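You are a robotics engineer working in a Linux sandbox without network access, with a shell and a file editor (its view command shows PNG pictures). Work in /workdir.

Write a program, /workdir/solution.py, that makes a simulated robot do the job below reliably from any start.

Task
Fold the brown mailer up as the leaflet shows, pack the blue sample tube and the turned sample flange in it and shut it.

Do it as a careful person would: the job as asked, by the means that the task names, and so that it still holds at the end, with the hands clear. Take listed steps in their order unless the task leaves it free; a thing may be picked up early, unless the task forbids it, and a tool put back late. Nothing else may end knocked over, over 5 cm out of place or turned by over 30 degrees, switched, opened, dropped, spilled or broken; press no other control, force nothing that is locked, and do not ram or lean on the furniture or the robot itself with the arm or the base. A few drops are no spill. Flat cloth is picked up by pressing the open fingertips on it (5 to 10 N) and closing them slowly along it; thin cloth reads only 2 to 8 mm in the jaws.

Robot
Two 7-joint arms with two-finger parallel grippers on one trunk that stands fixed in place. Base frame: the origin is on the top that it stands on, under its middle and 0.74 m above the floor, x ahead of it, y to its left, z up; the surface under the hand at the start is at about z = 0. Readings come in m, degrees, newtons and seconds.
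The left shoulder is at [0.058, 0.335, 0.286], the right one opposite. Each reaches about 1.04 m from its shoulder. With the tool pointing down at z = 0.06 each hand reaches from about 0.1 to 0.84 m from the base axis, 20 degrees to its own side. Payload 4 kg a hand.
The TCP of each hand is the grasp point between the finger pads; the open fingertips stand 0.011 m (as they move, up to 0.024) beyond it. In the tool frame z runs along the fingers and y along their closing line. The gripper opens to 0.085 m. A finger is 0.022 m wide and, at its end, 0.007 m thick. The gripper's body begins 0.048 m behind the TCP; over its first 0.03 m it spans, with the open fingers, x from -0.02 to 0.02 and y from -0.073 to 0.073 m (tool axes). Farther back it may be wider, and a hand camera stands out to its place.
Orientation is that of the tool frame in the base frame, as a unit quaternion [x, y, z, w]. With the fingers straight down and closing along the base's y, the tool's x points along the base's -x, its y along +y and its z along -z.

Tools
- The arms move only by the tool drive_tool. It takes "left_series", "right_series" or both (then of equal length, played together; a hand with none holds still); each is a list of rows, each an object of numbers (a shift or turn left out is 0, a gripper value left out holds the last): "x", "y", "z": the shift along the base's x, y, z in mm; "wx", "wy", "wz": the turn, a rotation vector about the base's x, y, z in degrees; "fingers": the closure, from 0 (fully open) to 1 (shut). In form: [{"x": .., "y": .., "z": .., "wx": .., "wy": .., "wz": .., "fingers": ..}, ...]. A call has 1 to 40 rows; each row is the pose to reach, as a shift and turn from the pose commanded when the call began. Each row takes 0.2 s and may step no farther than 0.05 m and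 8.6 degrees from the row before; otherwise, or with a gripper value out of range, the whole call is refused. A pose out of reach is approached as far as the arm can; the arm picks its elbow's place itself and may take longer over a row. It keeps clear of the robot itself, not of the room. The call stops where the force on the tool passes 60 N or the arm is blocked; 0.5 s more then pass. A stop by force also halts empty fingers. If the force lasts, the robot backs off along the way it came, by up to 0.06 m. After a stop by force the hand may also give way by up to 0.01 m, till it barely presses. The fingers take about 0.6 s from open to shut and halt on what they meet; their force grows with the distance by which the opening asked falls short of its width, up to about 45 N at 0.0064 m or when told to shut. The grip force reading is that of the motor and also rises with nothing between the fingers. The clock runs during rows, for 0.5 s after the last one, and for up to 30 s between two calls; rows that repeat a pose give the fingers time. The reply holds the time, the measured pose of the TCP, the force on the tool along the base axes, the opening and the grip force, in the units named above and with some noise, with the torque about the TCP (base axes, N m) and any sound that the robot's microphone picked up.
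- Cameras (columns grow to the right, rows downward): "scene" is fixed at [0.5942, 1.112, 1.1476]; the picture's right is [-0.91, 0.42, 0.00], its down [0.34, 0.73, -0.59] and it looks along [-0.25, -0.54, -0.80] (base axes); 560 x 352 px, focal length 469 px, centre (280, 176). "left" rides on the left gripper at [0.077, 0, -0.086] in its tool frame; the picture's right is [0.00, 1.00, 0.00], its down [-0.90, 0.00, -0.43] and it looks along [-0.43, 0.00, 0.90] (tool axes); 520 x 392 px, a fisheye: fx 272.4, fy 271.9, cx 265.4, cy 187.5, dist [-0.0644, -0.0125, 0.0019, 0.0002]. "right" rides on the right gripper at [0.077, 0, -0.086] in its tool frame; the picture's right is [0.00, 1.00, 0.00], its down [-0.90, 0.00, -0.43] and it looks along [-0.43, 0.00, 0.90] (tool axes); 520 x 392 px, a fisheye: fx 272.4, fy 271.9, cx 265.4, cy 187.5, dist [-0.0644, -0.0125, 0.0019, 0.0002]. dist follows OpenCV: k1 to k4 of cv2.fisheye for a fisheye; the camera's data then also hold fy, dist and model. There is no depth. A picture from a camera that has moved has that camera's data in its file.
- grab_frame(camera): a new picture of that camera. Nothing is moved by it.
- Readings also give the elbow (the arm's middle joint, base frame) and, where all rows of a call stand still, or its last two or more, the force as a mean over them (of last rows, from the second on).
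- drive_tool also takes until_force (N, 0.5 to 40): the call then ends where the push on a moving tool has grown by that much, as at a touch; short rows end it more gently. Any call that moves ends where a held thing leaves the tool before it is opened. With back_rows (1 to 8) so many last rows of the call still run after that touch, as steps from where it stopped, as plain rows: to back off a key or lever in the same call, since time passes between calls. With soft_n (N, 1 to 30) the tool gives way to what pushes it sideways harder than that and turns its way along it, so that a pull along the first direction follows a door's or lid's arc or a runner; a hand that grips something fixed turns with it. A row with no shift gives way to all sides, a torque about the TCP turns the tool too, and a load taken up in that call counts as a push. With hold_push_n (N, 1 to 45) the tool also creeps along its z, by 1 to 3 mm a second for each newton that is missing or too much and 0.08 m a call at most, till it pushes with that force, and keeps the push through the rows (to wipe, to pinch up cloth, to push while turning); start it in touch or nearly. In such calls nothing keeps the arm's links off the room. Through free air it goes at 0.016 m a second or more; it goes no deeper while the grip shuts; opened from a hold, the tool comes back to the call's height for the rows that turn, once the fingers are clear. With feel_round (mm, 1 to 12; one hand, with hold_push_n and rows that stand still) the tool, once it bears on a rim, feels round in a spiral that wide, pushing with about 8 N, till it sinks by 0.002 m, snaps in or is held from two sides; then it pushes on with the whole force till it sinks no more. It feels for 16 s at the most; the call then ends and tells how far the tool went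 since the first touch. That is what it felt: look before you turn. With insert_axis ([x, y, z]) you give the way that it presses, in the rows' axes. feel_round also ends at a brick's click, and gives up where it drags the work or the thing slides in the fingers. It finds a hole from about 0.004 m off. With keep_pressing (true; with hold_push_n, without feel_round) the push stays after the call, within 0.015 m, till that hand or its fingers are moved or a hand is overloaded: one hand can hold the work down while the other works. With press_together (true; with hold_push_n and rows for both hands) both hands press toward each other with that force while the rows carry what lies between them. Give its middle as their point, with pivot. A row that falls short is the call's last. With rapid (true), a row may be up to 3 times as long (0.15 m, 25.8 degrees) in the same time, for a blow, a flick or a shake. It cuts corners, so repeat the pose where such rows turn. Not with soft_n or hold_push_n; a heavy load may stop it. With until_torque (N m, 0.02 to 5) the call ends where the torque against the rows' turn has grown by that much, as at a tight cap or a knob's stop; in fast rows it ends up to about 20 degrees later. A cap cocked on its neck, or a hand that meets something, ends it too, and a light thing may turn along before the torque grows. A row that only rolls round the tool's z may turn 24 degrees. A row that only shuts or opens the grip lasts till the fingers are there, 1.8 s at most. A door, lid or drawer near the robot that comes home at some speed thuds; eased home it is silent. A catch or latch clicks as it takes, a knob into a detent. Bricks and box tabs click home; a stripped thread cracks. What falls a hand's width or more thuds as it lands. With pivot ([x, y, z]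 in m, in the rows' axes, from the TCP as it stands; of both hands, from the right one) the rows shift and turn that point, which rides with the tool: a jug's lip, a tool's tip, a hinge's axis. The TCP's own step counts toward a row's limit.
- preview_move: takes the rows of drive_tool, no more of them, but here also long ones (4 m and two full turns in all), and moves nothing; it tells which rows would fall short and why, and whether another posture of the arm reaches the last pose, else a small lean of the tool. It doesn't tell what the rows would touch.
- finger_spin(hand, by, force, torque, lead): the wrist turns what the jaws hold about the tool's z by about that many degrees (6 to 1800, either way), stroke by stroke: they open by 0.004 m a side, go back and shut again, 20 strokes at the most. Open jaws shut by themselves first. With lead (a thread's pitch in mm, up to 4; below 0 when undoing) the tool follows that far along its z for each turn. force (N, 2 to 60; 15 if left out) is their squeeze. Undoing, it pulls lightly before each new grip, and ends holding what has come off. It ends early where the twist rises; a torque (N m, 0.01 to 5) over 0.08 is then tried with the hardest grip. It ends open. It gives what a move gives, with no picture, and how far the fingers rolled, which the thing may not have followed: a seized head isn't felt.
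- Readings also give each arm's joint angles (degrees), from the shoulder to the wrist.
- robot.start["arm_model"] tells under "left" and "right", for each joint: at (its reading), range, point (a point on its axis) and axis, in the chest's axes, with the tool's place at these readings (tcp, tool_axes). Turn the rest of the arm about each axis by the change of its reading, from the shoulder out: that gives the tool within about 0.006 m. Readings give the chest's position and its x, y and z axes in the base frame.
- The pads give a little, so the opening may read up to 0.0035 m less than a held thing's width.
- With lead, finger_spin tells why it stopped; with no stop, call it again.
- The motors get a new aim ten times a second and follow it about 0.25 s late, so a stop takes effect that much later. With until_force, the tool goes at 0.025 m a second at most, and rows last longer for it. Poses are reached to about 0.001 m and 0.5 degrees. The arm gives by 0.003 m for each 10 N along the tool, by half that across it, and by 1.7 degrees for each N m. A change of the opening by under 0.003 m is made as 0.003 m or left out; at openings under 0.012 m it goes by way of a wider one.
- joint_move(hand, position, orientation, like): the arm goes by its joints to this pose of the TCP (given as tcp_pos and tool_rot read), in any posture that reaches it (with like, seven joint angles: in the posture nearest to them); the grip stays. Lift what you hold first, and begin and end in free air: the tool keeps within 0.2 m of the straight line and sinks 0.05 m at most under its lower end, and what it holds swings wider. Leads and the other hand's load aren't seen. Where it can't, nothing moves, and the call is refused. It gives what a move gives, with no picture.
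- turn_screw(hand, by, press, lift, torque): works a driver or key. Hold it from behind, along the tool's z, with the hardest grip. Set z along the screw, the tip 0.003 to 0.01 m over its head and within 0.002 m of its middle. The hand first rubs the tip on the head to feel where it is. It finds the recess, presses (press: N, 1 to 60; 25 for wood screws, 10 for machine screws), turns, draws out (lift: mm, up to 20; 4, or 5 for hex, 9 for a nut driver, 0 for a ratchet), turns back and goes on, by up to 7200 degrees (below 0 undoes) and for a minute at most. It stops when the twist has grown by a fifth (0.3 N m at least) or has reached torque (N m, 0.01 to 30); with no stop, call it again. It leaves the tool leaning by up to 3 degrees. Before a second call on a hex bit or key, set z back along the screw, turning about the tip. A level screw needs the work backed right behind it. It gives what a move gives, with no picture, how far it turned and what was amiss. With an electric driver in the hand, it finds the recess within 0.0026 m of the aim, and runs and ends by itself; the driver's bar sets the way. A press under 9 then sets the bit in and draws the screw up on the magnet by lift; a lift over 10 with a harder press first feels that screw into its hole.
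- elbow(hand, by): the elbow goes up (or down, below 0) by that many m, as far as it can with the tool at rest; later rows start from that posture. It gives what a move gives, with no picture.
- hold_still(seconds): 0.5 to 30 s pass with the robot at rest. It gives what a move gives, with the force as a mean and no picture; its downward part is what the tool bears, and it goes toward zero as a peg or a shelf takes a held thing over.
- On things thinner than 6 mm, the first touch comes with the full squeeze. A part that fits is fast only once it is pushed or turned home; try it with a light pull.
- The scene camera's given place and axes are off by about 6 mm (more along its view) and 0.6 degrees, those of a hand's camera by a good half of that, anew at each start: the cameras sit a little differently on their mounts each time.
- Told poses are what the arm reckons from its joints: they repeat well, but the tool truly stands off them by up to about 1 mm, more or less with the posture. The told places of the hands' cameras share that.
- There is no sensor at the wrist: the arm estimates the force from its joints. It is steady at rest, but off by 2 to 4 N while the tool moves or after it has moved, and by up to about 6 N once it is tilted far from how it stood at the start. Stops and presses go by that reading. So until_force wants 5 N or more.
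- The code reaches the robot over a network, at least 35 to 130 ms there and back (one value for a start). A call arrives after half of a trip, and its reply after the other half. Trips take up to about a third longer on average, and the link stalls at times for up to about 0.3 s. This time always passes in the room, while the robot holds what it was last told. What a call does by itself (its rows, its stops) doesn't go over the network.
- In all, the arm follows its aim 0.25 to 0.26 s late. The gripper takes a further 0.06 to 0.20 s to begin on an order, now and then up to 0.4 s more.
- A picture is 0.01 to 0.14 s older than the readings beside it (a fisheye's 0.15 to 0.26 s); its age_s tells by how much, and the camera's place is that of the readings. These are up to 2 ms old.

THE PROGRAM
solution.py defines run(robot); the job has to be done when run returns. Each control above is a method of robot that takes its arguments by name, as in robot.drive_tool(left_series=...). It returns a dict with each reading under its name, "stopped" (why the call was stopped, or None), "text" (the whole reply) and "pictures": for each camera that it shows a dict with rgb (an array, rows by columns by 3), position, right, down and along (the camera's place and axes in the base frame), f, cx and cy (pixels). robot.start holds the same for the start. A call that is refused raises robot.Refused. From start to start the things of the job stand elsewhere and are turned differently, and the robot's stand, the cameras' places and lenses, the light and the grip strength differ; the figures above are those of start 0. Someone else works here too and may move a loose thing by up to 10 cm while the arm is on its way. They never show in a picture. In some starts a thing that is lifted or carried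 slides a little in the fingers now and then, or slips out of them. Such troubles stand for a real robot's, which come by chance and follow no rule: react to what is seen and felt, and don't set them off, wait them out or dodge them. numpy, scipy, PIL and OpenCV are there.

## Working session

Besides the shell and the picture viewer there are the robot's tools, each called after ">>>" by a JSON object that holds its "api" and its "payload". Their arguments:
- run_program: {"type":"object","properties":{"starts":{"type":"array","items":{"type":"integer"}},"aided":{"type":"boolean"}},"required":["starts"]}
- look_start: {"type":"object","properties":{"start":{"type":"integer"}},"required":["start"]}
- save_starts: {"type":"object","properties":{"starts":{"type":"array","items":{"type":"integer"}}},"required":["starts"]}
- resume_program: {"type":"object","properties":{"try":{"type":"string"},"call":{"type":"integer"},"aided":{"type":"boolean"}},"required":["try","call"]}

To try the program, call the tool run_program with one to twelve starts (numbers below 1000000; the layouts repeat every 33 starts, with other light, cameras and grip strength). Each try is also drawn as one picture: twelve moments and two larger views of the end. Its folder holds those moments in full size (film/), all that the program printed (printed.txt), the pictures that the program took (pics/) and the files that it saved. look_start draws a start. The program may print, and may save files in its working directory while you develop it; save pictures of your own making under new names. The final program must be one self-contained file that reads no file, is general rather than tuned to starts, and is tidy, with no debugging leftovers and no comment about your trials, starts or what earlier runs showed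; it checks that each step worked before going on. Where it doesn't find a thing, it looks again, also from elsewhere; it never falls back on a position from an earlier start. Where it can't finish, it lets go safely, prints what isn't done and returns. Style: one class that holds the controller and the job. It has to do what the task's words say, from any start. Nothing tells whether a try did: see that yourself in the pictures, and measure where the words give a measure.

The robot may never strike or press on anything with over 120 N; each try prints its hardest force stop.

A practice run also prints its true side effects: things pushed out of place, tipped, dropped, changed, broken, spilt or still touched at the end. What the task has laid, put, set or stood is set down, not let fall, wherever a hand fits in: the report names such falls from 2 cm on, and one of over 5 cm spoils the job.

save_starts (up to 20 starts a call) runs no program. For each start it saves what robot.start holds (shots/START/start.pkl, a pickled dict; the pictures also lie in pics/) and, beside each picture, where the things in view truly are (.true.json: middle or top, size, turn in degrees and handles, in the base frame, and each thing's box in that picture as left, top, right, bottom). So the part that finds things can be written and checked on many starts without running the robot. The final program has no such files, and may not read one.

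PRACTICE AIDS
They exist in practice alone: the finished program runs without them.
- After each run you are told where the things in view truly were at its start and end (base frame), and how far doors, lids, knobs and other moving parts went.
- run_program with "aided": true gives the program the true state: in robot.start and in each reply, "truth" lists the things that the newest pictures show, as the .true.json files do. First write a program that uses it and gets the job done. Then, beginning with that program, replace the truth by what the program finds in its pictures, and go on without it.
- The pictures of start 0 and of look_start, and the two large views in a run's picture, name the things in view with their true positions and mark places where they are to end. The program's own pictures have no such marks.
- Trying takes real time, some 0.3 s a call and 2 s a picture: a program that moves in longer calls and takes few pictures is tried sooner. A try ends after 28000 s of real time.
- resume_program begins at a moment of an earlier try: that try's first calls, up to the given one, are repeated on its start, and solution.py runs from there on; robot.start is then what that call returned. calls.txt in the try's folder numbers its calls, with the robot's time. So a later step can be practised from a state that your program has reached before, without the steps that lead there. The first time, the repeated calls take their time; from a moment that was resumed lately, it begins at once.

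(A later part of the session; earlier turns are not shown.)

```bash
cd /workdir && cat src/c_fold.py src/d_do.py
```

```text
    # ---- The folds

    @staticmethod
    def against(point, normal, rot, length=0.0):
        """Where the shut fingertips stand when they just touch a plane through a point from the normal's side."""
        depth = 11 * abs(normal @ rot[:, 0]) + 8 * abs(normal @ rot[:, 1]) + length * max(normal @ rot[:, 2], 0)
        return point + normal * depth

    @staticmethod
    def beside(point, outward, rot):
        """Where the shut fingertips stand when their end touches a point from a side."""
        return point + rot[:, :2] @ ([11, 8] * np.clip(4 * np.asarray(outward) @ rot[:, :2], -1, 1))

    def over_bend(self, sign, x, rot):
        """Keys that push the front (-1) or back (+1) wall over by its outer face, and let it come back."""
        keys = []
        for angle, then in ((90, None), (115, None), (135, None), (158 + 2 * sign, "dwell"), (110, None)):
            cos, sin = heading(angle)
            along, normal = np.array([0, sign * cos, sin]), np.array([0, sign * sin, -cos])
            touch = np.array([x, sign * 59, CARD / 2]) + 48 * along + CARD / 2 * normal
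            keys.append(Key(self.beside(touch, (0, sign, 0), rot), rot, 0, 10, then))
        return keys

    def rub(self, outward, camera, give, way):
        """Keys that set the shut fingertips down outside an edge and then lead their inner side along
        a way of (point, lean, pace)."""
        outward = np.array([*outward, 0.0])
        rots = [attitude(camera, lean * outward[:2]) for _, lean, _ in way]
        keys = [Key(self.beside(np.array(point, float), outward, rot), rot, 0, pace)
                for (point, _, pace), rot in zip(way, rots)]
        down = keys[0]._replace(tip=keys[0].tip + 20 * outward, pace=10, then="touch")
        return [withdrawn(down, 30), down, keys[0]._replace(then="feel", give=give * outward)] + keys[1:]

    def front_fold(self, shape):
        """Rub the front wall's edge up with a fingertip, then bend the wall past upright till it sets."""
        strokes = []
        for camera in ((0, -1), (1, 0), (-1, 0), (0, 1)):
            for x in (30, -30):
                keys = self.rub((0, -1), camera, 10, [
                    ((x, -59 - 62.5 * heading(angle)[0] + press, 62.5 * heading(angle)[1]), lean, 4) for
                    angle, lean, press in ((0, 0, 10), (10, 0, 10), (20, 0, 10), (30, 4, 9), (40, 10, 8), (48, 15, 6))])
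                rot = keys[-1].rot
                strokes.append(keys + self.over_bend(-1, x, rot) + [Key((x, -100, 50), rot), Key((x, -110, 90), rot)])
        return Fold("front wall", strokes, [shape] + [{**shape, "front": a} for a in (50, 90, 120, 145, 86)],
                    self.holds([(0, 15), (-25, 15), (25, 15), (0, 35)], 44), 40, {"front": 68}, (0, -6))

    def back_fold(self, shape):
        """Rub the lid's far edge up till it stays up a little, plough under it to the back wall and bend
        that past upright."""
        strokes = []
        for x in (0, 40, -40):
            keys = self.rub((0, 1), (0, 1), 5, [((x, y, z), lean, pace) for y, z, lean, pace in (
                (288, 0, 0, 4), (287, 12, 0, 6), (283, 35, 4, 6), (272, 60, 10, 6), (255, 66, 10, 6),
                (305, 62, 10, 20), (308, 6, 10, 20), (284, 6, 12, 8), (273, 36, 22, 8), (258, 72, 30, 8),
                (235, 113, 30, 10), (200, 150, 30, 12), (150, 178, 30, 14), (95, 187, 30, 14),
                (52, 191, 30, 14), (150, 178, 30, 25), (245, 135, 30, 25), (235, 60, 30, 25), (200, 14, 30, 20),
                (130, 25, 30, 12), (90, 36, 30, 10), (76, 45, 28, 10))])
            rot = keys[-1].rot
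            strokes.append(keys + self.over_bend(1, x, rot) + [Key((x, 110, 50), rot), Key((x, 170, 60), rot)])
        return Fold("back wall", strokes, [shape] + [{**shape, "back": back, "lid": lid, "tuck": 13}
                                                     for back, lid in ((30, 18), (80, 15), (82, -23))],
                    [Key((x, -28, CARD), attitude((0, -1), (0, -15)), 44, then="press") for x in (0, 35, -35)], 25,
                    {"back": 68}, (0, 2))

    def ear_fold(self, shape, side, sign):
        """Swing an ear of the front (-1) or back (+1) wall round, past square, till it sets."""
        wall = "back" if sign > 0 else "front"
        name = f"{wall} ear{'+' if side > 0 else '-'}"
        cos, sin = heading(shape[wall] if sign > 0 else 88)
        along, inward = np.array([0, sign * cos, sin]), np.array([0, -sign * sin, cos])
        outward = np.array([side, 0.0, 0.0])
        root = np.array([side * 100, sign * 59, CARD / 2])

        def key(angle, radius=40, off=0.0, pace=8):
            late = np.clip((angle - 20) / 70, 0, 1)
            rot = attitude((side, 0), (side * (34 - 20 * late), -10) if sign > 0 else (side * 10, 12 * late - 12))
            cos, sin = heading(angle)
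            normal = sin * outward - cos * inward
            touch = (root + (20 + 8 * late) * along + radius * (cos * outward + sin * inward)
                     + (CARD / 2 + off) * normal)
            return Key(self.against(touch, normal, rot, 22), rot, 0, pace)

        keys = [key(-15, 85, 12, 20), key(-15, 51, 15, 20)]
        keys.insert(0, keys[0]._replace(tip=keys[0].tip + 50 * UP))
        keys += [key(10, 52), key(35, 49), key(60, 44), key(90), key(120), key(146)._replace(then="dwell"),
                 key(110), key(66, 42)]
        keys.append(keys[-1]._replace(tip=keys[-1].tip + 60 * UP + 15 * outward, pace=20))
        return Fold(name, [keys], [{**shape, name: a} for a in (0, 90, 140, 80)],
                    self.holds([(-side * 35, -5), (-side * 55, -5)], 45) if sign > 0 else
                    self.wall_grips((-side * 30, -side * 55)), 20, {name: 62})

    @staticmethod
    def straddle(side, inner, outer, pace=4, then=None):
        """The key that puts the ends of the two pads at two places (x, z) across a side wall."""
        (x, z), (across, rise) = np.add(inner, outer) / 2, np.subtract(outer, inner)
        lean = np.degrees(np.arctan2(-rise, across))
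        return Key((side * x, -2, z), attitude((0, -1), (side * lean, 0)), np.hypot(across, rise), pace, then)

    def side_fold(self, shape, side, holds):
        """Rub a side wall's edge up, pinch it and raise the wall, then press the strip on its top flat till it sets."""
        mark = "+" if side > 0 else "-"

        def bent(outer, top, inner):
            return {**shape, "outer" + mark: outer, "top" + mark: top, "inner" + mark: inner}

        def pinch(stage, gap=0, then=None):
            touch, normal = self.on_card(stage, "inner" + mark, side * 205, -2)
            lean = np.degrees(np.arctan2(-normal[2], side * normal[0]))
            return Key(touch - CARD / 2 * normal, attitude((0, -1), (side * lean, 0)), gap, 10, then)

        keys = self.rub((side, 0), (0, -1), 5, [((side * x, -2, z), lean, pace) for x, z, lean, pace in (
            (230, 0, 0, 4), (229, 12, 0, 5), (224, 30, 4, 6), (213, 46, 10, 6), (203, 52, 10, 6), (225, 75, 20, 15))])
        grip = pinch(bent(0, 10, 42), 58, "grip")
        keys += [grip._replace(tip=grip.tip + [side * 32, 0, rise], pace=20, then=None) for rise in (45, 0)]
        keys += [grip, pinch(bent(20, 10, 32)), pinch(bent(45, 10, 24)), pinch(bent(80, 7, 10), 0, "dwell"),
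                 pinch(bent(60, 10, 20)), pinch(bent(50, 10, 20), 30)]
        keys.append(withdrawn(keys[-1], 45))
        for x, z, lean, pace, then in (
                (235, 125, 25, 25, None), (230, 32, 30, 25, None), (176, 34, 30, 15, None), (158, 57, 28, 8, None),
                (136, 72, 22, 8, None), (111, 78, 14, 6, None), (104, 73, 8, 3, None), (97, 69, 4, 3, None),
                (89, 67, 0, 3, None), (88, 61, 0, 3, "dwell"), (90, 74, 0, 4, None), (120, 92, 10, 10, None),
                (175, 85, 20, 15, None), (190, 130, 20, 25, None)):
            rot = attitude((0, -1), (side * lean, 0))
            keys.append(Key(self.beside(np.array([side * x, -2, z]), (side, 0, 0), rot), rot, 0, pace, then))
        return Fold("side wall" + mark, [keys], [bent(*angles) for angles in (
            (0, 0, 0), (45, 10, 24), (90, 20, 20), (90, 80, 15), (52, 48, 15))], holds, 20,
                    {"outer" + mark: 35, "top" + mark: 25})

    def lock_fold(self, shape, side, holds):
        """Roll a creased side wall over the ears, pinch its foot to the outer wall and press its tabs home."""
        mark = "+" if side > 0 else "-"
        keys = [self.straddle(side, *key) for key in (
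            ((175, 135), (222, 112), 20), ((170, 84), (217, 60), 20), ((115, 86), (162, 58), 10), ((87, 82), (136, 54), 8),
            ((68, 74), (118, 46), 6), ((60, 62), (109, 42), 5), ((63, 50), (108, 38)), ((68, 38), (108, 32)),
            ((72, 24), (108, 22)), ((76, 13), (107, 13)), ((88, 12), (106, 12)), ((100, 11), (100, 11), 4, "pause"),
            ((60, 14), (140, 14), 20, "pause"), ((60, 90), (140, 90), 20), ((100, 85), (100, 85), 20, "pause"),
            ((100, 70), (100, 70), 8), ((100, 54), (100, 54), 3, "pause"), ((100, 70), (100, 70), 5),
            ((100, 120), (100, 120), 25))]
        shapes = [shape, {**shape, "outer" + mark: 90, "top" + mark: 70, "inner" + mark: 25}, {**shape, **LOCKED[side]}]
        return Fold("inner wall" + mark, [keys], shapes, holds, 20,
                    {"outer" + mark: 82, "top" + mark: 70, "inner" + mark: 70})

    @staticmethod
    def ear_grips(side):
        """Ways to pinch a back ear and stand the back wall upright with it."""
        hinge, tilt = np.array([0, 59, CARD / 2]), turn((1, 0, 0), 14)
        grips = [Key(np.array([side * 102, 36, 30]), attitude((0, camera), (0, lean)), 40, 15, "grip")
                 for camera in (-1, 1) for lean in (0, -12, 12, -25)]
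        return [key._replace(give=Key(hinge + tilt @ (key.tip - hinge) - 3 * UP, tilt @ key.rot, 0, 4)) for key in grips]

    @staticmethod
    def wall_grips(places, press=5):
        """Ways to pinch the standing front wall, upright ones first, and press it down by some mm."""
        grips = [Key((x, -60, 34), attitude((camera, 0), (lean, -2)), 44, 15, "grip")
                 for lean in (0, 15, -15, 28, -28) for x in places for camera in (1, -1)]
        return [key._replace(give=Key(key.tip - press * UP, key.rot, 0, 4)) if press else key for key in grips]

    @staticmethod
    def on_card(shape, name, x, y):
        """Where a point on the underside of the flat blank is in a shape, and the normal there."""
        rot, shift = panel_frames(shape)[name]
        return rot @ [x, y, 0] + shift, -rot[:, 2]

    def wing_fold(self, shape, side):
        """Swing a wing of the lid round from behind, past square, while the other hand pinches the lid."""
        name = "wing" + ("+" if side > 0 else "-")
        keys = []
        for angle, lean, off, pace, then in (
                (0, (34, 24), 16, 15, None), (0, (34, 24), 0, 8, None), (25, (34, 18), 0, 8, None),
                (55, (34, 12), 0, 8, None), (85, (30, 6), 0, 8, None), (115, (26, 0), 0, 8, None),
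                (148, (22, 0), 0, 8, "dwell"), (115, (26, 0), 0, 10, None), (75, (30, 6), 12, 12, None)):
            rot = attitude((side, 0), (side * lean[0], lean[1]))
            touch, normal = self.on_card({**shape, name: angle}, name, side * 130, 185)
            keys.append(Key(self.beside(touch + off * normal, normal, rot), rot, 0, pace, then))
        keys = [withdrawn(keys[0], 60)] + keys + [withdrawn(keys[-1], 60)]
        grips = []
        for x in (0, -30):
            touch, normal = self.on_card(shape, "lid", side * x, 226)
            grips += [Key(touch - CARD / 2 * normal, attitude((camera, 0), (lean, self.slope(normal))), 70, 15, "grip")
                      for lean in (0, -side * 12) for camera in (-side, side)]
        return Fold(name, [keys], [{**shape, name: angle} for angle in (0, 60, 148, 86)], grips, 0, {name: 72})

    @staticmethod
    def slope(normal):
        """How far a panel with some normal leans back."""
        return -np.degrees(np.arctan2(normal[2], normal[1]))

    def tuck_fold(self, shape):
        """Pinch the tuck flap and bend it forward while the lid goes back, till both creases set."""
        strokes = []
        shapes = [{**shape, "lid": lid, "tuck": tuck} for lid, tuck in (
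            (shape["lid"], shape["tuck"]), (-36, 40), (-48, 62), (-58, 84), (-66, 104), (-52, 80), (-38, 58))]
        for x, camera in ((0, 1), (0, -1), (45, 1), (-45, -1)):
            keys = []
            for stage, then in zip(shapes, ("grip", None, None, None, "dwell", None, None)):
                touch, normal = self.on_card(stage, "tuck", x, 266)
                rot = attitude((camera, 0), (0, self.slope(normal)))
                keys.append(Key(touch - CARD / 2 * normal, rot, 60 * (then == "grip"), 10, then))
            keys.append(keys[-1]._replace(gap=40, pace=15, then="pause"))
            strokes.append([withdrawn(keys[0], 60)] + keys + [withdrawn(keys[-1], 60)])
        return Fold("tuck flap", strokes, shapes, self.wall_grips((65, -65)), 0, {"tuck": 42})

    def lid_fold(self, shape):
        """Swing the lid over with one finger, turn the tuck flap in with the other and press the lid home."""
        strokes = []
        way = ((shape["lid"], 32, 12), (shape["lid"], 32, 0), (-15, 32, 0), (5, 32, 0), (25, 28, 0), (42, 18, 0), (55, 6, 0))
        for camera in (1, -1):
            def key(rear, front, pace=8, then=None):
                """The key that puts the ends of the two pads at two places."""
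                _, across, drop = rear - front
                return Key((rear + front) / 2, attitude((camera, 0), (0, -np.degrees(np.arctan2(drop, across)))),
                           np.hypot(across, drop), pace, then)

            def on_lid(lid, off=0):
                touch, normal = self.on_card({**shape, "lid": lid}, "lid", 0, 208)
                return touch + off * normal

            def ahead(rear, lean, gap):
                return rear + gap * np.array([0, -heading(lean)[0], heading(lean)[1]])

            keys = [key(on_lid(lid, off), ahead(on_lid(lid, off), lean, 82), 10) for lid, lean, off in way]
            keys += [key(on_lid(lid), self.on_card({**shape, "lid": lid, "tuck": tuck}, "tuck", 0, 236.4 + radius)[0], 5)
                     for lid, tuck, radius in ((56, 62, 36), (56, 88, 34), (57, 112, 32), (63, 112, 31), (70, 107, 28))]
            keys += [key(on_lid(lid), ahead(on_lid(lid), lean, gap), pace, then) for lid, lean, gap, pace, then in (
                (72, -15, 62, 8, None), (82, -5, 62, 5, None), (94, -5, 62, 3, "dwell"), (80, -5, 62, 3, None))]
            strokes.append([withdrawn(keys[0], 70)] + keys + [withdrawn(keys[-1], 70)])
        holds = [Key((side * 107, -8, 66), attitude((side * camera, 0), (side * lean, 0)), 50)
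                 for lean in (20, 30) for camera in (1, -1) for side in (1, -1)]
        shapes = [{**shape, "lid": lid, "tuck": tuck} for lid, tuck in ((shape["lid"], 58), (0, 58), (30, 58), (56, 58))]
        return Fold("lid", strokes, shapes + [FOLDED], holds, 20, {"lid": 84, "tuck": 80})

    @staticmethod
    def holds(places, gap):
        """Ways to press both fingertips on the mailer's floor, upright ones first."""
        return [Key((x, y, CARD), attitude(heading(camera), lean * heading(camera)), gap)
                for lean in (0, 15, -15, 28, -28) for x, y in places for camera in range(0, 360, 30)
                if abs(y) + (gap / 2 + 7) * abs(heading(camera)[0]) + 11 * abs(heading(camera)[1]) < 52]
    # ---- Doing a fold

    def approach(self, hand, keys, poses=None, pose=None):
        """Bring a hand to the first of some keys, with the other hand out of the way of them all."""
        poses = self.pose[None] if poses is None else poses
        arms = [self.reach(hand, *tool_pose(poses, key), key.gap)[2:] for key in keys]
        swept = np.vstack([balls for balls, _ in arms]).reshape(-1, 3), np.tile(arms[0][1], len(keys) * len(poses))
        if self.holder is None and ball_gap(*swept, *self.present_balls(OTHER[hand])) < 0.04:
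            self.park(OTHER[hand], swept)
        self.travel(hand, *tool_pose(self.pose if pose is None else pose, keys[0]), keys[0].gap)

    def take_hold(self, hand, key, force):
        """Press the fingertips on the card or, for a key that says so, pinch it between them."""
        if key.then == "grip":
            self.approach(hand, [withdrawn(key, 65), key])
            self.glance(hand)
            self.stroke(hand, [key])
            if key.give:
                self.stroke(hand, [key.give])
        else:
            self.approach(hand, [raised(key, 70), key])
            self.glance(hand)
            self.bear_on(hand, key, force)
        self.holder = hand

    def bear_on(self, hand, key, force):
        """Lower a hand onto the card till it presses with about a force."""
        self.move(hand, tool_pose(self.pose, raised(key, 8))[0])
        unloaded = self.force(hand)[2]
        self.move(hand, self.aim[hand][0] - (0.008 + force * 0.0003) * UP, pace=0.005)
        for _ in range(5):
            missing = force - (self.force(hand)[2] - unloaded)
            if abs(missing) < 2.0 + 0.08 * force:
                return
            self.move(hand, self.aim[hand][0] - min(missing * 0.00032, 0.005) * UP)
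        raise Failed(f"the {hand} hand finds nothing to press on")

    def let_go(self, key):
        hand, self.holder = self.holder, None
        if key.then == "grip":
            key = (key.give or key)._replace(gap=key.gap, pace=15, then="pause")
            self.stroke(hand, [key, withdrawn(key, 65)])
        else:
            self.stroke(hand, [raised(key, 10)._replace(pace=10), raised(key, 80)._replace(pace=40)])

    def stroke(self, hand, keys):
        """Lead a hand through keys. After a touch, heights count from the table as it was felt."""
        way, lift = [], 0.0
        for index, key in enumerate(keys):
            position, rot = tool_pose(self.pose, key)
            way.append((position + (lift - 0.002 * (key.then == "touch")) * UP, rot, key.gap, key.pace / 1000))
            if key.then or index == len(keys) - 1:
                if not self.drive({hand: way}):
                    raise Failed(f"the {hand} hand was stopped in a fold")
                way = []
            if key.then == "touch":
                lift = self.measured(hand)[0][2] - position[2] - 0.0003
            elif key.then == "feel":
                self.feel_edge(hand, key, lift)
            elif key.then == "dwell":
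                self.call("hold_still", seconds=7)
            elif key.then == "grip":
                self.move(hand, tool_pose(self.pose, key._replace(gap=0))[0], gap=0, pace=0.005)
                if not 0.7 < self.opening(hand) < 8:
                    raise Failed(f"the card is not between the fingers of the {hand} hand")

    def feel_edge(self, hand, key, lift):
        """Correct the mailer's pose till the arm gives as much as a key against an edge asks for."""
        outward = spin(self.pose[2]) @ unit(key.give)
        for _ in range(5):
            missing = np.linalg.norm(key.give) / 1000 - (self.measured(hand)[0] - self.aim[hand][0]) @ outward
            if -0.0012 < missing < 0.0002 * np.linalg.norm(key.give):
                return
            self.pose = self.pose - missing * outward
            self.move(hand, tool_pose(self.pose, key)[0] + lift * UP, pace=0.004)
        raise Failed(f"the {hand} hand does not find the edge of the card")

    def perform(self, fold, worker, keys, hold):
        self.take_hold(OTHER[worker], hold, fold.force)
        if any(fold.brace):
            self.move(self.holder, self.aim[self.holder][0] + spin(self.pose[2]) @ [*fold.brace, 0] / 1000)
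        self.approach(worker, keys)
        self.stroke(worker, keys[1:])
        self.shape = fold.shapes[-1]
        self.let_go(hold)


    def attempt(self, action, *arguments):
        """Do something that may be tried again; if it fails, let go and draw the hands clear."""
        try:
            action(*arguments)
            return True
        except Failed as trouble:
            print(f"Trouble: {trouble}.")
            self.back_off()
            return False

    def back_off(self):
        """Open what the fingers pinch and draw the hands back out of the work, the holding one last."""
        hands, self.holder = sorted(HANDS, key=lambda hand: hand == self.holder), None
        for hand in hands:
            position, rot = self.aim[hand] = self.measured(hand)
            if position[2] < 0.26:
                if self.gap[hand] < self.opening(hand) - 0.7:
                    self.move(hand, gap=min(self.opening(hand) + 25, OPEN))
                self.move(hand, position - np.clip(0.17 - position[2], 0.06, 0.12) * rot[:, 2], pace=0.015)
```

```bash
cd /workdir && cat src/e_plan.py
```

```text
    # ---- Where to do a fold

    def usable_holds(self, fold):
        """For each stroke of a fold: the holds that keep clear of it and of the card, with their clearance."""
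        if id(fold) not in self.hold_lists:
            cloud = np.vstack([card_points(shape, 8) for shape in fold.shapes] + [UP[None]])
            card = cKDTree(cloud[cloud[:, 2] > 0.012])
            radii = hand_balls(0)[1]
            holders = np.array([key_balls(raised(hold, 0))[0] for hold in fold.holds])
            room = np.min([card.query(holders + height * UP)[0] - radii for height in (0, 0.03, 0.07)], 0) + 0.008
            room = room[:, 9 * (fold.holds[0].tip[2] > 2 * CARD):].min(-1)
            lists = []
            for keys in fold.strokes:
                gaps = np.min([ball_gap(key_balls(key)[0], radii, holders, radii) for key in keys], 0) - 0.008
                lists.append([(hold, clear + 0.01) for hold, clear in zip(fold.holds, np.minimum(room, gaps)) if clear > 0.01])
            self.hold_lists[id(fold)] = (fold, lists)
        return self.hold_lists[id(fold)][1]

    def card_slack(self, poses, shapes):
        """Clearance of the mailer in some shapes, at many poses. Flat card passes under the trunk."""
        cloud = np.vstack([card_points(shape, 30, filled=False) for shape in shapes])
        cloud = cloud[np.unique(np.round(cloud / 0.025), axis=0, return_index=True)[1]]
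        floor = np.array([[x, y, 0] for x in (-0.1, 0.1) for y in (-0.06, 0.06)])
        slack = self.table_margin(placed(poses, floor)).min(-1) - 0.01
        for part in np.array_split(np.flatnonzero(slack > -0.03), 1 + len(poses) // 3000):
            points = placed(poses[part], cloud)
            slack[part] = np.minimum(slack[part], self.room_distance(points).min(-1))
            if (cloud[:, 2] > 0.004).any():
                slack[part] = np.minimum(slack[part], self.trunk_distance(points[:, cloud[:, 2] > 0.004]).min(-1))
        return slack

    @staticmethod
    def footprint(shapes, keys=()):
        """A search tree of the places, in the mailer's frame, where card or fingers come near the table."""
        cloud = np.vstack([card_points(shape, 15) for shape in shapes] + [key_balls(key)[0] for key in keys])
        return cKDTree(cloud[cloud[:, 2] < 0.045, :2])

    def item_slack(self, poses, footprint, items=None):
        """Clearance of a footprint from the things to pack, at many poses of the mailer."""
        slack = np.ones(len(poses))
        for name, pose in (self.items if items is None else items).items():
            half, radius = ITEM_SIZES[name]
            for point in placed(pose, np.outer([-half, 0, half], [1, 0, 0])):
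                offset = np.einsum("ni,nij->nj", point - poses * [1, 1, 0], spin(poses[:, 2]))
                slack = np.minimum(slack, footprint.query(offset[:, :2])[0] - radius - 0.01)
        return slack

    def fold_slack(self, fold, poses, enough=0.03):
        """For each pose of the mailer: the best slack for a fold and the (hand, keys, hold) that give it."""
        base = self.card_slack(poses, fold.shapes)
        best, choice = np.zeros(len(poses)), np.full(len(poses), None)
        for keys, holds in zip(fold.strokes, self.usable_holds(fold)):
            for worker in HANDS:
                live = np.flatnonzero(np.minimum(base, enough) > best + 0.002)
                slack, roll, trail = base[live], None, []
                for index, key in enumerate(keys):
                    if not len(live):
                        break
                    position, rot = tool_pose(poses[live], key)
                    angles, room, balls, radii = self.reach(worker, position, rot, key.gap)
                    if key.then == "touch":
                        room = np.minimum(room, self.table_margin(position) - 0.015)
                    if roll is not None:
                        room[np.abs(angles[:, 5] - roll) > np.pi] = -1
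                    if index % 3 == 1 or key.then:
                        trail.append(balls[:, 8:].astype(np.float32))
                    keep = np.minimum(slack, room) > best[live]
                    live, slack, roll = live[keep], np.minimum(slack, room)[keep], angles[keep, 5]
                    trail = [part[keep] for part in trail]
                for hold, clear in holds:
                    todo = np.flatnonzero(np.minimum(np.minimum(slack, clear), enough) > best[live] + 0.002)
                    if not len(todo):
                        continue
                    room = np.minimum(slack[todo], clear)
                    for key in (withdrawn(hold, 65) if hold.then == "grip" else raised(hold, 70), hold):
                        _, more, balls, radii = self.reach(OTHER[worker], *tool_pose(poses[live[todo]], key), key.gap)
                        keep = np.minimum(room, more) > best[live[todo]]
                        todo, room, balls = todo[keep], np.minimum(room, more)[keep], balls[keep].astype(np.float32)
                    for part in trail:
                        room = np.minimum(room, ball_gap(part[todo], radii[8:], balls[:, 8:], radii[8:]) - 0.008)
                    for index, value in zip(live[todo], room):
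                        if value > best[index]:
                            best[index], choice[index] = value, (worker, keys, hold)
        return best, choice

    def handle_slack(self, hand, key, poses):
        return np.minimum(*(self.reach(hand, *tool_pose(poses, k), k.gap)[1] for k in (key, withdrawn(key, 65))))

    def cell(self, poses):
        """Indices of the grid poses nearest to some poses."""
        where = np.round(local(self.table, poses * [1, 1, 0])[..., :2] / GRID_STEP).astype(int)
        turn_index = np.round(poses[..., 2] / (2 * np.pi) * GRID[2]).astype(int)
        return np.ravel_multi_index((where[..., 0] + GRID[0] // 2, where[..., 1] + GRID[1] // 2, turn_index),
                                    GRID, mode=("clip", "clip", "wrap"))

    def chart(self, folds):
        """For a grid of mailer poses, find how much slack each fold has and where the mailer can be led."""
        cells = np.indices(GRID).reshape(3, -1).T
        self.grid = placed(self.table, (cells - np.array(GRID) // 2) * [GRID_STEP, GRID_STEP, 0])
        self.grid[:, 2] = cells[:, 2] * 2 * np.pi / GRID[2]
        edges = []
        for step in ((1, 0, 0), (0, 1, 0), (1, 1, 0), (1, -1, 0), (0, 0, 1)):
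            target = np.ravel_multi_index((cells + step).T, GRID, mode=("clip", "clip", "wrap"))
            edges.append((np.arange(len(cells)), target, np.full(len(cells), 0.5 * np.linalg.norm(step))))
        self.edges = [np.concatenate(part) for part in zip(*edges)]
        held = np.zeros(len(self.grid), bool)
        near = self.card_slack(self.grid, [FOLDED]) > 0
        for key in self.wall_grips((40, -40), 0)[::3]:
            for hand in HANDS:
                todo = np.flatnonzero(near & ~held)
                held[todo] = self.handle_slack(hand, key, self.grid[todo]) > 0.005
        near &= np.max([np.linalg.norm(self.grid[:, :2] - shoulder[:2], axis=1)
                        for shoulder in self.shoulder.values()], axis=0) < 0.95
        self.stages, self.push_ways = [], self.pushes()
        for fold in folds:
            slack, free = np.zeros(len(self.grid)), np.zeros(len(self.grid))
            slack[near] = self.fold_slack(fold, self.grid[near])[0]
            movable = held if self.stages else np.ones(len(self.grid), bool)
            free[movable] = self.card_slack(self.grid[movable], fold.shapes[:1])
            self.stages.append(Stage(slack, free, self.footprint(fold.shapes, fold.strokes[0]),
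                                     self.footprint(fold.shapes[:1])))

    @staticmethod
    def risk(slack):
        """The cost, in seconds, of working with little slack."""
        return np.where(slack > 0.003, 80 * np.clip(1 - slack / 0.028, 0, 1) ** 2, np.inf)

    def plan(self, first, item_cost):
        """For each fold from the first on: the cost of the rest if it is done at a grid pose, the cost if
        the mailer may be moved before, and the next grid pose on that way."""
        count, rest, policies = len(self.grid), 0.0, []
        for stage in self.stages[:first - 1 if first else None:-1]:
            here = rest + self.risk(stage.slack)
            live = np.flatnonzero(np.isfinite(here))
            here[live] += np.where(self.item_slack(self.grid[live], stage.busy) < 0.02, item_cost, 0)
            toll = np.where(stage.free > 0.008, np.where(stage.free > 0.025, 1.0, 4.0), np.inf)
            toll += 15 * (stage is self.stages[0])  # the flat blank has no handle and can only be pushed
            live = np.flatnonzero(np.isfinite(toll))
            toll[live] += np.where(self.item_slack(self.grid[live], stage.covered) < 0.012, item_cost / 10, 0)
            start, end, weight = self.edges
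            weight = np.r_[weight * (toll[start] + toll[end]) / 2, here + 1]
            start, end = np.r_[start, np.full(count, count)], np.r_[end, np.arange(count)]
            usable = np.isfinite(weight) & (start != end)
            graph = sparse.csr_matrix((weight[usable], (start[usable], end[usable])), (count + 1, count + 1))
            moved, onward = dijkstra(graph, False, count, return_predecessors=True)
            policies.insert(0, Policy(here, moved[:count] + REGRIP, onward[:count]))
            rest = np.minimum(here, moved[:count] + REGRIP)
        return policies

    def lead_way(self, stage, policy, shape, start):
        """Mailer poses, close together, that lead from a pose to where a fold is best done."""
        nearby = np.unique(self.cell(start + np.mgrid[-2:3, -2:3, -2:3].reshape(3, -1).T * [0.025, 0.025, 0.15]))
        offsets = self.grid[nearby] - start
        offsets[:, 2] = 0.25 * wrap(offsets[:, 2])
        cost = policy.moved[nearby] + 150 * np.linalg.norm(offsets, axis=1)
        if not np.isfinite(cost.min()):
            raise Failed("there is no way to lead the mailer to where the next fold can be done")
        cells = [nearby[cost.argmin()]]
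        while policy.onward[cells[-1]] < len(self.grid):
            cells.append(policy.onward[cells[-1]])
        corners = np.vstack([start, self.grid[cells]])

        def slack(poses):
            return np.minimum(self.card_slack(poses, [shape]), self.item_slack(poses, stage.covered))

        room, way, index = slack(corners), [start[None]], 0
        while index < len(corners) - 1:
            for goal in range(len(corners) - 1, index, -1):
                poses = between(way[-1][-1], corners[goal])
                if goal == index + 1 or (np.isfinite(policy.moved[self.cell(poses[3:])]).all() and
                                         slack(poses).min() >= min(room[index:goal + 1].min(), 0.02) - 0.002):
                    break
            way.append(poses[1:])
            index = goal
        return np.vstack(way)

    # ---- Moving the mailer

    def lead(self, way):
        """Slide the mailer along a way by its front wall, changing grips where needed."""
        while len(way) > 1:
            options = []
            for order, key in enumerate(self.wall_grips((40, -40), 0)):
                for hand in HANDS:
                    roll = self.joints(hand, *tool_pose(way, key))[0][:, 5]
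                    slack = self.handle_slack(hand, key, way)
                    good = np.cumprod((slack > 0) & (np.abs(np.diff(roll, prepend=roll[0])) < 1)).sum()
                    if good > 1:
                        options.append((good + 100 * min(slack[:good].min(), 0.02) - 0.02 * order, good, hand, key))
            if not options:
                raise Failed("no hand can lead the mailer on")
            _, good, hand, key = max(options, key=lambda option: option[0])
            self.approach(hand, [withdrawn(key, 65), key], way[:good])
            self.take_hold(hand, key, 0)
            goals = tool_pose(way[np.r_[2:good:2, good - 1]], key._replace(gap=0))
            if not self.drive({hand: [(position, rot, 0, 0.03) for position, rot in zip(*goals)]}):
                raise Failed("the mailer is stuck")
            self.pose, way = way[good - 1], way[good - 1:]
            self.let_go(key)

    @staticmethod
    def pushes():
        """Ways to move the flat blank, as (keys, direction, steps of the blank, steps of the hand).

        Pushed square at an edge, it slides in the way that costs the least friction work. Rubbed on
        top, it follows the fingertips half way, since they grip it no better than the table does.
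        """
        edges = [((x, -121.5), 90, 76, (-20, 0, 20) if x == 0 else (0,)) for x in (-50, 0, 50)]
        edges.append(((0, 293), -90, 76, (-20, 0, 20)))
        for side in (1, -1):
            inward = 90 + 90 * side
            edges += [((side * 235, 0), inward, 52, (-15, 15)), ((side * 145, 190), inward, 22, (0,)),
                      ((side * 154.5, -84), inward, 20, (0,)), ((side * 204, -54), 90 + 2.3 * side, 40, (0,)),
                      ((side * 204, 54), -90 - 2.3 * side, 40, (0,)), ((side * 154.5, 84), inward, 20, (0,)),
                      ((side * 86.5, 258), inward, 8, (0,)), ((side * 122, 218.8), -90 - 19.6 * side, 22, (0,)),
                      ((side * 142, -110.2), 90 + 29.8 * side, 8, (0,))]
        support, pushes = card_points({}, 15)[:, :2], []
        for point, inward, gap, offsets in edges:
            normal, along = heading(inward), heading(inward + 90)
            keys = [Key((*(point - 11 * normal), 0), attitude(camera * normal), gap) for camera in (1, -1)]
            for offset in offsets:
                contact = (point + offset * along) / 1000
                swing = (support - contact) @ [[0, 1], [-1, 0]]
                drift, rate = optimize.fmin(
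                    lambda twist: np.linalg.norm(normal + twist[0] * along + twist[1] * swing, axis=1).sum(),
                    (0.1, 0.5), disp=False)
                step = 0.02 * np.r_[normal + drift * along - rate * contact @ [[0, 1], [-1, 0]], rate]
                step[:2] = spin(step[2] / 2)[:2, :2] @ step[:2]
                steps = [np.zeros(3)]
                for _ in range(11):
                    steps.append(composed(steps[-1], step))
                pushes.append((keys, normal, np.array(steps), np.array(steps)))
        for middle, length in (((0, 0), 6), ((0, 190), 6), ((150, 0), 4), ((-150, 0), 4)):
            for direction in range(0, 360, 45):
                steps = np.outer(0.018 * np.arange(length), [*heading(direction), 0])
                keys = [Key((*(middle - 500 * steps[-1, :2]), CARD), attitude(heading(camera), lean * heading(camera)))
                        for lean in (0, 20) for camera in range(0, 360, 90)]
                pushes.append((keys, None, steps, 2 * steps))
        return pushes

    def possible_pushes(self, starts):
        """Every push that a hand can make from some poses, as (start's index, cost, whether a thing to
        pack is in its way, push)."""
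        found = {}
        for number, (keys, inward, steps, hand_steps) in enumerate(self.push_ways):
            ways, tracks = composed(starts[:, None], steps), composed(starts[:, None], hand_steps)
            card = self.card_slack(ways.reshape(-1, 3), [{}]).reshape(len(starts), -1)
            items = self.item_slack(ways.reshape(-1, 3), self.stages[0].covered).reshape(len(starts), -1)
            for key, hand in ((key, hand) for key in keys for hand in HANDS):
                position, rot = tool_pose(tracks, key)
                if self.joints(hand, position[:, 0], rot[:, 0])[1].max() < 0.015:
                    continue
                angles, slack, balls, radii = self.reach(hand, position, rot, key.gap)
                slack = np.minimum(slack, self.table_margin(position) - 0.04)
                slack[:, 0] -= 0.012
                good = ((slack > 0.003) & (card >= np.minimum(card[:, :1] - 0.001, 0.025))
                        & (np.abs(angles[..., 5] - angles[:, :1, 5]) < 2.5))
                blocked = np.maximum.accumulate((items < np.minimum(items[:, :1] - 0.001, 0.025))
                                                | ((self.item_distance(balls) - radii).min(-1) < 0.025), axis=1)
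                cost = REGRIP + np.arange(len(steps)) + 300 * np.maximum(0.025 - np.minimum.accumulate(slack, axis=1), 0)
                for row, step in np.argwhere(np.cumprod(good, axis=1)[:, 1:]) + [0, 1]:
                    if cost[row, step] < found.get((number, row, step), (0, np.inf))[1]:
                        found[number, row, step] = (row, cost[row, step], blocked[row, step], Push(
                            hand, key, inward, ways[row, :step + 1], tracks[row, :step + 1]))
        return list(found.values())

    def push_plan(self, fold, policy):
        """A good series of pushes toward a pose for the first fold that leaves room for error."""
        waiting, seen, best = [(0.0, 0.0, False, self.pose, [])], set(), (np.inf, [])
        for rounds in range(30):
            beam = []
            waiting.sort(key=lambda state: -state[0])
            while waiting and len(beam) < 24:
                state = waiting.pop()
                place = tuple(np.round(state[3] / [0.025, 0.025, 0.15]))
                if place not in seen and state[0] + 0.4 * state[1] + 10 < best[0]:
                    seen.add(place)
                    beam.append(state)
            if not beam or (best[1] and rounds > len(best[1]) + 1):
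                break
            moves = self.possible_pushes(np.array([state[3] for state in beam]))
            states = [(beam[row][1] + cost + ITEM_COST * (blocked and not beam[row][2]), blocked or beam[row][2],
                       push.way[-1], beam[row][4] + [push]) for row, cost, blocked, push in moves]
            if not states:
                continue
            costs, ends = np.array([state[0] for state in states]), np.array([state[2] for state in states])
            error = np.array([0.014 + 0.0012 * len(move[3].way) for move in moves])[:, None, None]
            around = self.cell(ends[:, None] + np.r_[np.zeros((1, 3)), np.eye(3), -np.eye(3)] * error * [1, 1, 4])
            moved = policy.moved[around[:, 0]]
            done = costs + np.minimum(policy.here[around], moved[:, None] + 120).mean(1)
            tried = np.argsort(done)[:40]
            done = done[tried] + self.risk(self.fold_slack(fold, ends[tried])[0]) / 2
            if done.min() < best[0]:
                best = (done.min(), states[tried[done.argmin()]][3])
            waiting += [(0.6 * state[0] + rest, *state) for state, rest in zip(states, moved) if np.isfinite(rest)]
        return best[1]

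    def push(self, hand, key, inward, way, track):
        """Move the flat blank along a way, with the fingertips on the table at its edge or on top of it."""
        start = key if inward is None else key._replace(tip=key.tip - np.r_[14 * inward, 0])
        self.approach(hand, [raised(start, 50), key], track)
        self.glance(hand)
        if inward is None:
            self.bear_on(hand, key, 14)
        else:
            self.stroke(hand, [start._replace(pace=10, then="touch")])
        height = self.aim[hand][0][2] + 0.0005 * (inward is not None)
        goals = [(np.r_[position[:2], height], rot, key.gap, 0.02) for position, rot in zip(*tool_pose(track, key))]
        if not self.drive({hand: goals}):
            raise Failed("the blank is stuck")
        self.pose = track[-1]
        self.stroke(hand, [raised(start, 3), raised(start, 60)._replace(pace=40)])
        self.pose = way[-1]

    def sweeps(self, index, policies, pose):
        """Where the mailer will probably be if a fold is done at a pose, as (poses, footprint) for all that follows."""
        swept = [(pose[None], self.stages[index].busy)]
        for stage, policy in zip(self.stages[index + 1:], policies[1:]):
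            cells = [self.cell(pose)]
            if policy.moved[cells[0]] < policy.here[cells[0]]:
                while policy.onward[cells[-1]] < len(self.grid):
                    cells.append(policy.onward[cells[-1]])
                swept.append((self.grid[cells], stage.covered))
                pose = self.grid[cells[-1]]
            swept.append((pose[None], stage.busy))
        return swept

    def ready(self, fold, stage, policies, patience):
        """The (hand, keys, hold) for a fold if the mailer is best left where it is for it."""
        (slack,), (choice,) = self.fold_slack(fold, self.pose[None])
        cell = self.cell(self.pose)
        rest = min(policies[1].here[cell], policies[1].moved[cell], 1e4) if policies[1:] else 0.0
        if self.item_slack(self.pose[None], stage.busy)[0] < 0.008:
            rest += ITEM_COST
        return choice if self.risk(slack) + rest < policies[0].moved[cell] + patience else None

    def bring(self, index, fold):
        """Move the mailer till a fold can be done; returns the working hand, its keys and the hold."""
        stage, flat, pushes = self.stages[index], index == 0, []
        for attempt in range(28):
            policies = self.plan(index, ITEM_COST)
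            choice = self.ready(fold, stage, policies, (8 if flat else 20) * attempt + 30 * flat)
            if choice:
                swept = [(self.pose[None], stage.busy)]
            elif flat:
                pushes = self.push_plan(fold, policies[0])
                if not pushes:
                    break
                swept = [(push.way, self.footprint([{}], [push.key])) for push in pushes]
            else:
                swept = [(self.lead_way(stage, policies[0], fold.shapes[0], self.pose), stage.covered)]
            blocking = [name for name in self.items if self.blocks(name, *swept[0])]
            if blocking:
                self.attempt(self.put_aside, blocking[0], swept + self.sweeps(index, policies, swept[-1][0][-1]))
            elif choice:
                return choice
            else:
                self.attempt(*((self.push, *pushes[0]) if flat else (self.lead, swept[0][0])))
                self.locate()
        raise Failed(f"the mailer cannot be brought to where its {fold.name} can be folded")

    def blocks(self, name, poses, footprint):
        """Whether a thing to pack lies in the way of a footprint that goes through some poses."""
        slack = self.item_slack(poses, footprint, {name: self.items[name]})
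        return slack.min() < 0.008 and (len(slack) == 1 or slack.min() < slack[0] - 0.001)
```

```bash
cd /workdir && cat src/f_items.py src/j_job.py src/h_find.py
```

```text
    # ---- The things to pack

    @staticmethod
    def item_grip(name, lean):
        """The key, in a thing's own frame, at which the fingers hold it across its middle."""
        rot = attitude((1, 0), (lean, 0))
        height = 3 + 11 * abs(rot[2, 0])
        return Key(np.array([0, 0, 10]) + rot[:, 2] * (height - 10) / rot[2, 2], rot, ITEM_WIDTHS[name], 10)

    def grip_slack(self, hand, name, key, poses, spare):
        """Slack for holding a thing at many poses, with the fingers some mm wider than it."""
        slack = []
        for height in (0.0, 0.07):
            position, rot = tool_pose(poses, key)
            slack.append(self.reach(hand, position + height * UP, rot, key.gap + spare)[1])
        return np.minimum(*slack)

    def open_slack(self, name, key, poses, spare):
        """Clearance of the open hand at a thing from the standing card and from the other thing."""
        position, rot = tool_pose(poses, key)
        centres, radii = hand_balls(key.gap + spare)
        balls = position[:, None] + centres @ np.swapaxes(rot, -1, -2)
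        return (self.near_distance(name, balls) - radii).min(-1) + 0.008

    def near_distance(self, name, points):
        """Distance of points from the standing card and from the thing that is not the named one."""
        cloud = np.vstack([placed(self.pose, card_points(self.shape, 6)), 9 * UP])
        others = {other: pose for other, pose in self.items.items() if other != name}
        return np.minimum(cKDTree(cloud[cloud[:, 2] > 0.008]).query(points)[0], self.item_distance(points, others))

    def best_transfer(self, name, targets, costs):
        """(hand, key, pose as gripped, target) for taking a thing to one of some poses, or None."""
        turns = np.arange(0, 360, 180 if name == "tube" else 20)
        starts = self.items[name] + np.outer(np.radians(turns), UP)
        best = (np.inf, None)
        for lean in (0, 12, -12, 25, -25, 40, -40):
            key = self.item_grip(name, lean)
            room = self.open_slack(name, key, starts, SPARE)
            target_room = self.open_slack(name, key, targets, 8)
            for hand in HANDS:
                first = self.risk(np.minimum(self.grip_slack(hand, name, key, starts, SPARE), 2 * room + 0.008))
                last = self.risk(np.minimum(self.grip_slack(hand, name, key, targets, 8), 2 * target_room)) + costs
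                cost = first.min() + last.min() + 0.5 * abs(lean)
                if cost < best[0]:
                    best = (cost, (hand, key, starts[first.argmin()], targets[last.argmin()]))
        return best[1]

    def transfer(self, name, hand, key, start, target):
        """Pick a thing up and set it down at a pose."""
        spare = key._replace(gap=key.gap + SPARE)
        self.approach(hand, [raised(spare, 70), spare], start[None], start)
        self.refind(name, start, [self.grab(hand)])
        error = self.items[name] - start
        error[2] = wrap(2 * error[2]) / 2 * (name == "tube")
        if np.linalg.norm(error * [1, 1, 0.1]) > 0.015:
            raise Failed(f"the {name} is not where it was")
        start = start + error
        self.travel(hand, *tool_pose(start, raised(spare, 35)), spare.gap)
        position, rot = tool_pose(start, key)
        self.drive({hand: [(*tool_pose(start, spare), spare.gap, 0.01), (position, rot, key.gap + 4, 0.006)]})
        self.move(hand, gap=key.gap - 8)
        half, radius = ITEM_SIZES[name]
        body = np.outer(np.linspace(-half, half, 5), [1, 0, 0]) + 0.01 * UP
        self.load = hand, (placed(start, body) - position) @ rot, np.full(5, radius)
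        del self.items[name]
        try:
            self.move(hand, position + 0.012 * UP, pace=0.006)
            self.check_load(hand, name)
            self.move(hand, position + self.headroom(start) / 1000 * UP, pace=0.02)
            self.set_down(hand, name, key, target)
        except Failed:
            if not self.attempt_return(hand, name, key, start):
                self.load = None
                self.back_off()
                self.refind(name, np.r_[self.aim[hand][0][:2], start[2]])
            raise

    def attempt_return(self, hand, name, key, pose):
        """Put a thing that is still in the fingers back where it was; False if it is not."""
        try:
            self.check_load(hand, name)
            self.set_down(hand, name, key, pose)
            return True
        except Failed:
            return False

    def check_load(self, hand, name):
        if abs(self.opening(hand) - ITEM_WIDTHS[name] + 1) > 5:
            raise Failed(f"the {name} is not in the fingers")

    def in_mailer(self, pose):
        return (np.abs(local(self.pose, pose * [1, 1, 0])[:2]) < [0.09, 0.055]).all()

    def headroom(self, pose):
        """How many mm a thing is lifted over a pose before it is carried."""
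        return 85 if self.in_mailer(pose) else 30

    def set_down(self, hand, name, key, target):
        position, rot = tool_pose(target, key)
        position = position + self.in_mailer(target) * CARD / 1000 * UP
        self.approach(hand, [raised(key._replace(gap=self.gap[hand]), self.headroom(target)), key], target[None], target)
        self.check_load(hand, name)
        self.move(hand, position + 0.012 * UP, pace=0.015)
        self.check_load(hand, name)
        self.move(hand, position - 0.0015 * UP, pace=0.004)
        self.items[name], self.load = target, None
        self.move(hand, gap=key.gap + 8)
        self.move(hand, self.aim[hand][0] + 0.09 * UP, pace=0.02)
        self.move(hand, gap=OPEN)
        self.refind(name, target, [self.grab(hand)])

    def free_spots(self, name, swept):
        """Poses on the table where a thing can wait, and the cost of each: less away from the mailer's way."""
        spots = self.grid.reshape(*GRID, 3)[:, :, ::3].reshape(-1, 3)
        middles = spots * [1, 1, 0]
        others = {other: pose for other, pose in self.items.items() if other != name}
        reach = sum(ITEM_SIZES[name])
        room = np.minimum.reduce([self.table_margin(middles), self.room_distance(middles) - 0.02,
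                                  self.trunk_distance(middles) - 0.03, self.item_distance(middles, others) - 0.03]) - reach
        nearness = np.full(len(spots), np.inf)
        for poses, footprint in [(self.pose[None], self.footprint([self.shape]))] + swept:
            cloud = np.vstack(placed(poses, np.pad(footprint.data[::3], ((0, 0), (0, 1)))))
            distance = cKDTree(cloud).query(middles, distance_upper_bound=0.2)[0] - reach
            room = np.minimum(room, distance - 0.01) if nearness[0] == np.inf else room
            nearness = np.minimum(nearness, np.minimum(distance, 0.2))
        good = (room > 0.03) & (nearness > min(0.04, nearness[room > 0.03].max(initial=0) - 0.01))
        costs = (60 * np.linalg.norm(spots[:, :2] - self.items[name][:2], axis=1)
                 + 400 * np.maximum(0.12 - nearness, 0) + 400 * np.maximum(0.08 - room, 0))
        return spots[good], costs[good]

    def put_aside(self, name, swept):
        """Set a thing down on a free spot of the table that the mailer will not come near."""
        choice = self.best_transfer(name, *self.free_spots(name, swept))
        if choice is None:
            raise Failed(f"no hand can take the {name} out of the way")
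        self.transfer(name, *choice)

    def put_in(self, name):
        """Lay the tube aslant in one half of the mailer, or the flange beside it. A thing that no hand
        can take there is first laid where the other hand reaches it."""
        if name == "tube":
            places = np.array([(0.028 * side, 0, np.radians(slant + flip))
                               for side in (1, -1) for slant in (35, -35) for flip in (0, 180)])
        else:
            places = lattice((0.032, 0.024, 0), (0.004, 0.004, 1))
            places = np.vstack([places + np.pi / 2 * UP, places - np.pi / 2 * UP])
        targets = composed(self.pose, places)
        half, radius = ITEM_SIZES[name]
        room = self.near_distance(name, placed(targets, np.outer([-half, 0, half], [1, 0, 0]) + 0.01 * UP)).min(-1) - radius
        choice = self.best_transfer(name, targets, self.risk(3 * room + 0.003))
        if choice is None:
            spots, costs = self.free_spots(name, [])
            choice = self.best_transfer(name, spots, costs + 400 * np.linalg.norm(spots[:, :2] - self.pose[:2], axis=1))
        if choice is None:
            raise Failed(f"no hand can take the {name} to the mailer")
        self.transfer(name, *choice)
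    # ---- The job

    def fold_makers(self):
        """For each fold, in the leaflet's order: a function from the mailer's shape to the fold."""
        wall = self.wall_grips((-40, -65))
        return [self.front_fold, self.back_fold,
                *(partial(self.ear_fold, side=side, sign=sign) for sign in (-1, 1) for side in (1, -1)),
                partial(self.side_fold, side=-1, holds=self.holds([(45, -5), (62, -5)], 45)),
                partial(self.lock_fold, side=-1, holds=self.ear_grips(1)),
                partial(self.side_fold, side=1, holds=wall), partial(self.lock_fold, side=1, holds=wall),
                partial(self.wing_fold, side=1), partial(self.wing_fold, side=-1), self.tuck_fold, self.lid_fold]

    def make_fold(self, index, maker):
        """Do a fold, again if need be, till the cameras show that it holds."""
        for _ in range(3):
            fold = maker(self.shape)
            if fold.name.startswith("inner wall") and self.shape["front"] < 82:
                self.bring(index, fold)
                self.attempt(self.lead, np.array([self.pose, self.pose]))
                self.locate()
            self.attempt(self.perform, fold, *self.bring(index, fold))
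            self.locate(fold.least)
            if all(self.shape[name] > least for name, least in fold.least.items()):
                return
        raise Failed(f"the {fold.name} does not stay folded")

    def pack(self, name):
        """Put a thing into the mailer, again if need be, till it has been set down there."""
        for _ in range(6):
            done = self.attempt(self.put_in, name)
            self.locate()
            if done and self.in_mailer(self.items[name]):
                return
        raise Failed(f"the {name} cannot be put into the mailer")

    def work(self):
        self.survey()
        makers, folds = self.fold_makers(), []
        for maker in makers:
            folds.append(maker(folds[-1].shapes[-1] if folds else {}))
        self.chart(folds)
        for index, maker in enumerate(makers[:-1]):
            self.make_fold(index, maker)
        self.bring(len(folds) - 1, self.lid_fold(self.shape))
        for name in ITEM_SIZES:
            self.pack(name)
        self.items = {}
        self.make_fold(len(folds) - 1, self.lid_fold)
    def survey(self):
        """Look at all of the table, calibrate the cameras on the blank and find everything."""
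        views = [self.view(camera, picture) for camera, picture in self.robot.start["pictures"].items()]
        self.table = self.find_table(views)[0]
        self.leaflet = self.find_leaflet(views)[0]
        for hand in HANDS:
            self.move(hand, np.maximum(self.aim[hand][0], [-9, -9, 0.33]))
            self.straighten(hand)
        cells = placed(self.table, lattice((0.3, 0.66, 0), (0.03, 0.03, 1)))
        cells = cells[(self.room_distance(cells) > 0.02) & (self.trunk_distance(cells) > 0.03)]
        for _ in range(5):
            unseen = cells[~self.shown(views, cells, 0.003)]
            if len(unseen) > 0.03 * len(cells):
                views += self.look(unseen)
        views.append(self.grab("scene"))
        self.table = self.find_table(views)[0]
        self.leaflet = self.find_leaflet(views)[0]
        self.pose, score = self.find_mailer(views)
        if score < 0.4:
            raise Failed("the mailer is not to be found")
        close = []
        for hand in HANDS * 3:
            close += self.look(placed(self.pose, card_points({}, 20, filled=False)), close, [hand])
        close.append(self.grab("scene"))
        self.pose = self.fit(close, self.find_mailer(close, self.pose)[0], {}, {}, calibrate=True)[0]
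        views = [self.remounted(view, self.mounts[view["camera"]]) for view in views + close]
        self.leaflet = self.find_leaflet(views)[0]
        for name in ITEM_SIZES:
            self.refind(name, self.find_item(views, name)[0])
        self.map_clutter(views)

    @staticmethod
    def shown(views, points, grain):
        """Which points some view shows with pixels no coarser than a length."""
        return np.any([(sampled(view["seen"], project(view, points)) > 0.9)
                       & (np.linalg.norm(points - view["position"], axis=-1) < grain * view["f"]) for view in views], axis=0)

    def map_clutter(self, views):
        """Keep away from wherever no view shows the bare mat, unless it is something known that is there."""
        points = placed(self.table, TABLE_CELLS)
        bare = np.max([sampled(view["plain"], project(view, points)) * self.shown([view], points, 0.0035)
                       for view in views], axis=0) > 0.2
        known = np.minimum.reduce([
            cKDTree(placed(self.pose, card_points({}, 8))).query(points)[0], self.item_distance(points),
            self.room_distance(points), self.trunk_distance(points) - 0.04, self.table_margin(points) - 0.01]) < 0.03
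        blobs, _ = ndimage.label(ndimage.binary_closing(~bare & ~known))
        taken = (blobs > 0) & (np.bincount(blobs.ravel())[blobs] > 3)
        if taken.any():
            self.clutter = ndimage.distance_transform_edt(~taken) / 100

    def refind(self, name, near, views=()):
        """Measure a thing that should be near a pose from close by; look further and further till it is found."""
        views = list(views)
        for span in (0.03, 0.03, 0.13, 0.13, None, None, None, None):
            if views:
                pose, score = self.find_item(views, name, near if span else None, span)
                near = pose if score > 0.4 else near
                if score > 0.5 and self.shown(views, pose * [1, 1, 0], 0.0017):
                    self.items[name] = pose
                    return
            around = placed(near, lattice((span or 0.3, span or 0.3, 0), [(span or 0.3) / 4] * 3))
            views += self.look(around[self.table_margin(around) > -0.03], views)
        raise Failed(f"the {name} is not to be found")

    def glance(self, hand):
        pass

    def locate(self, creases=()):
        pass
```

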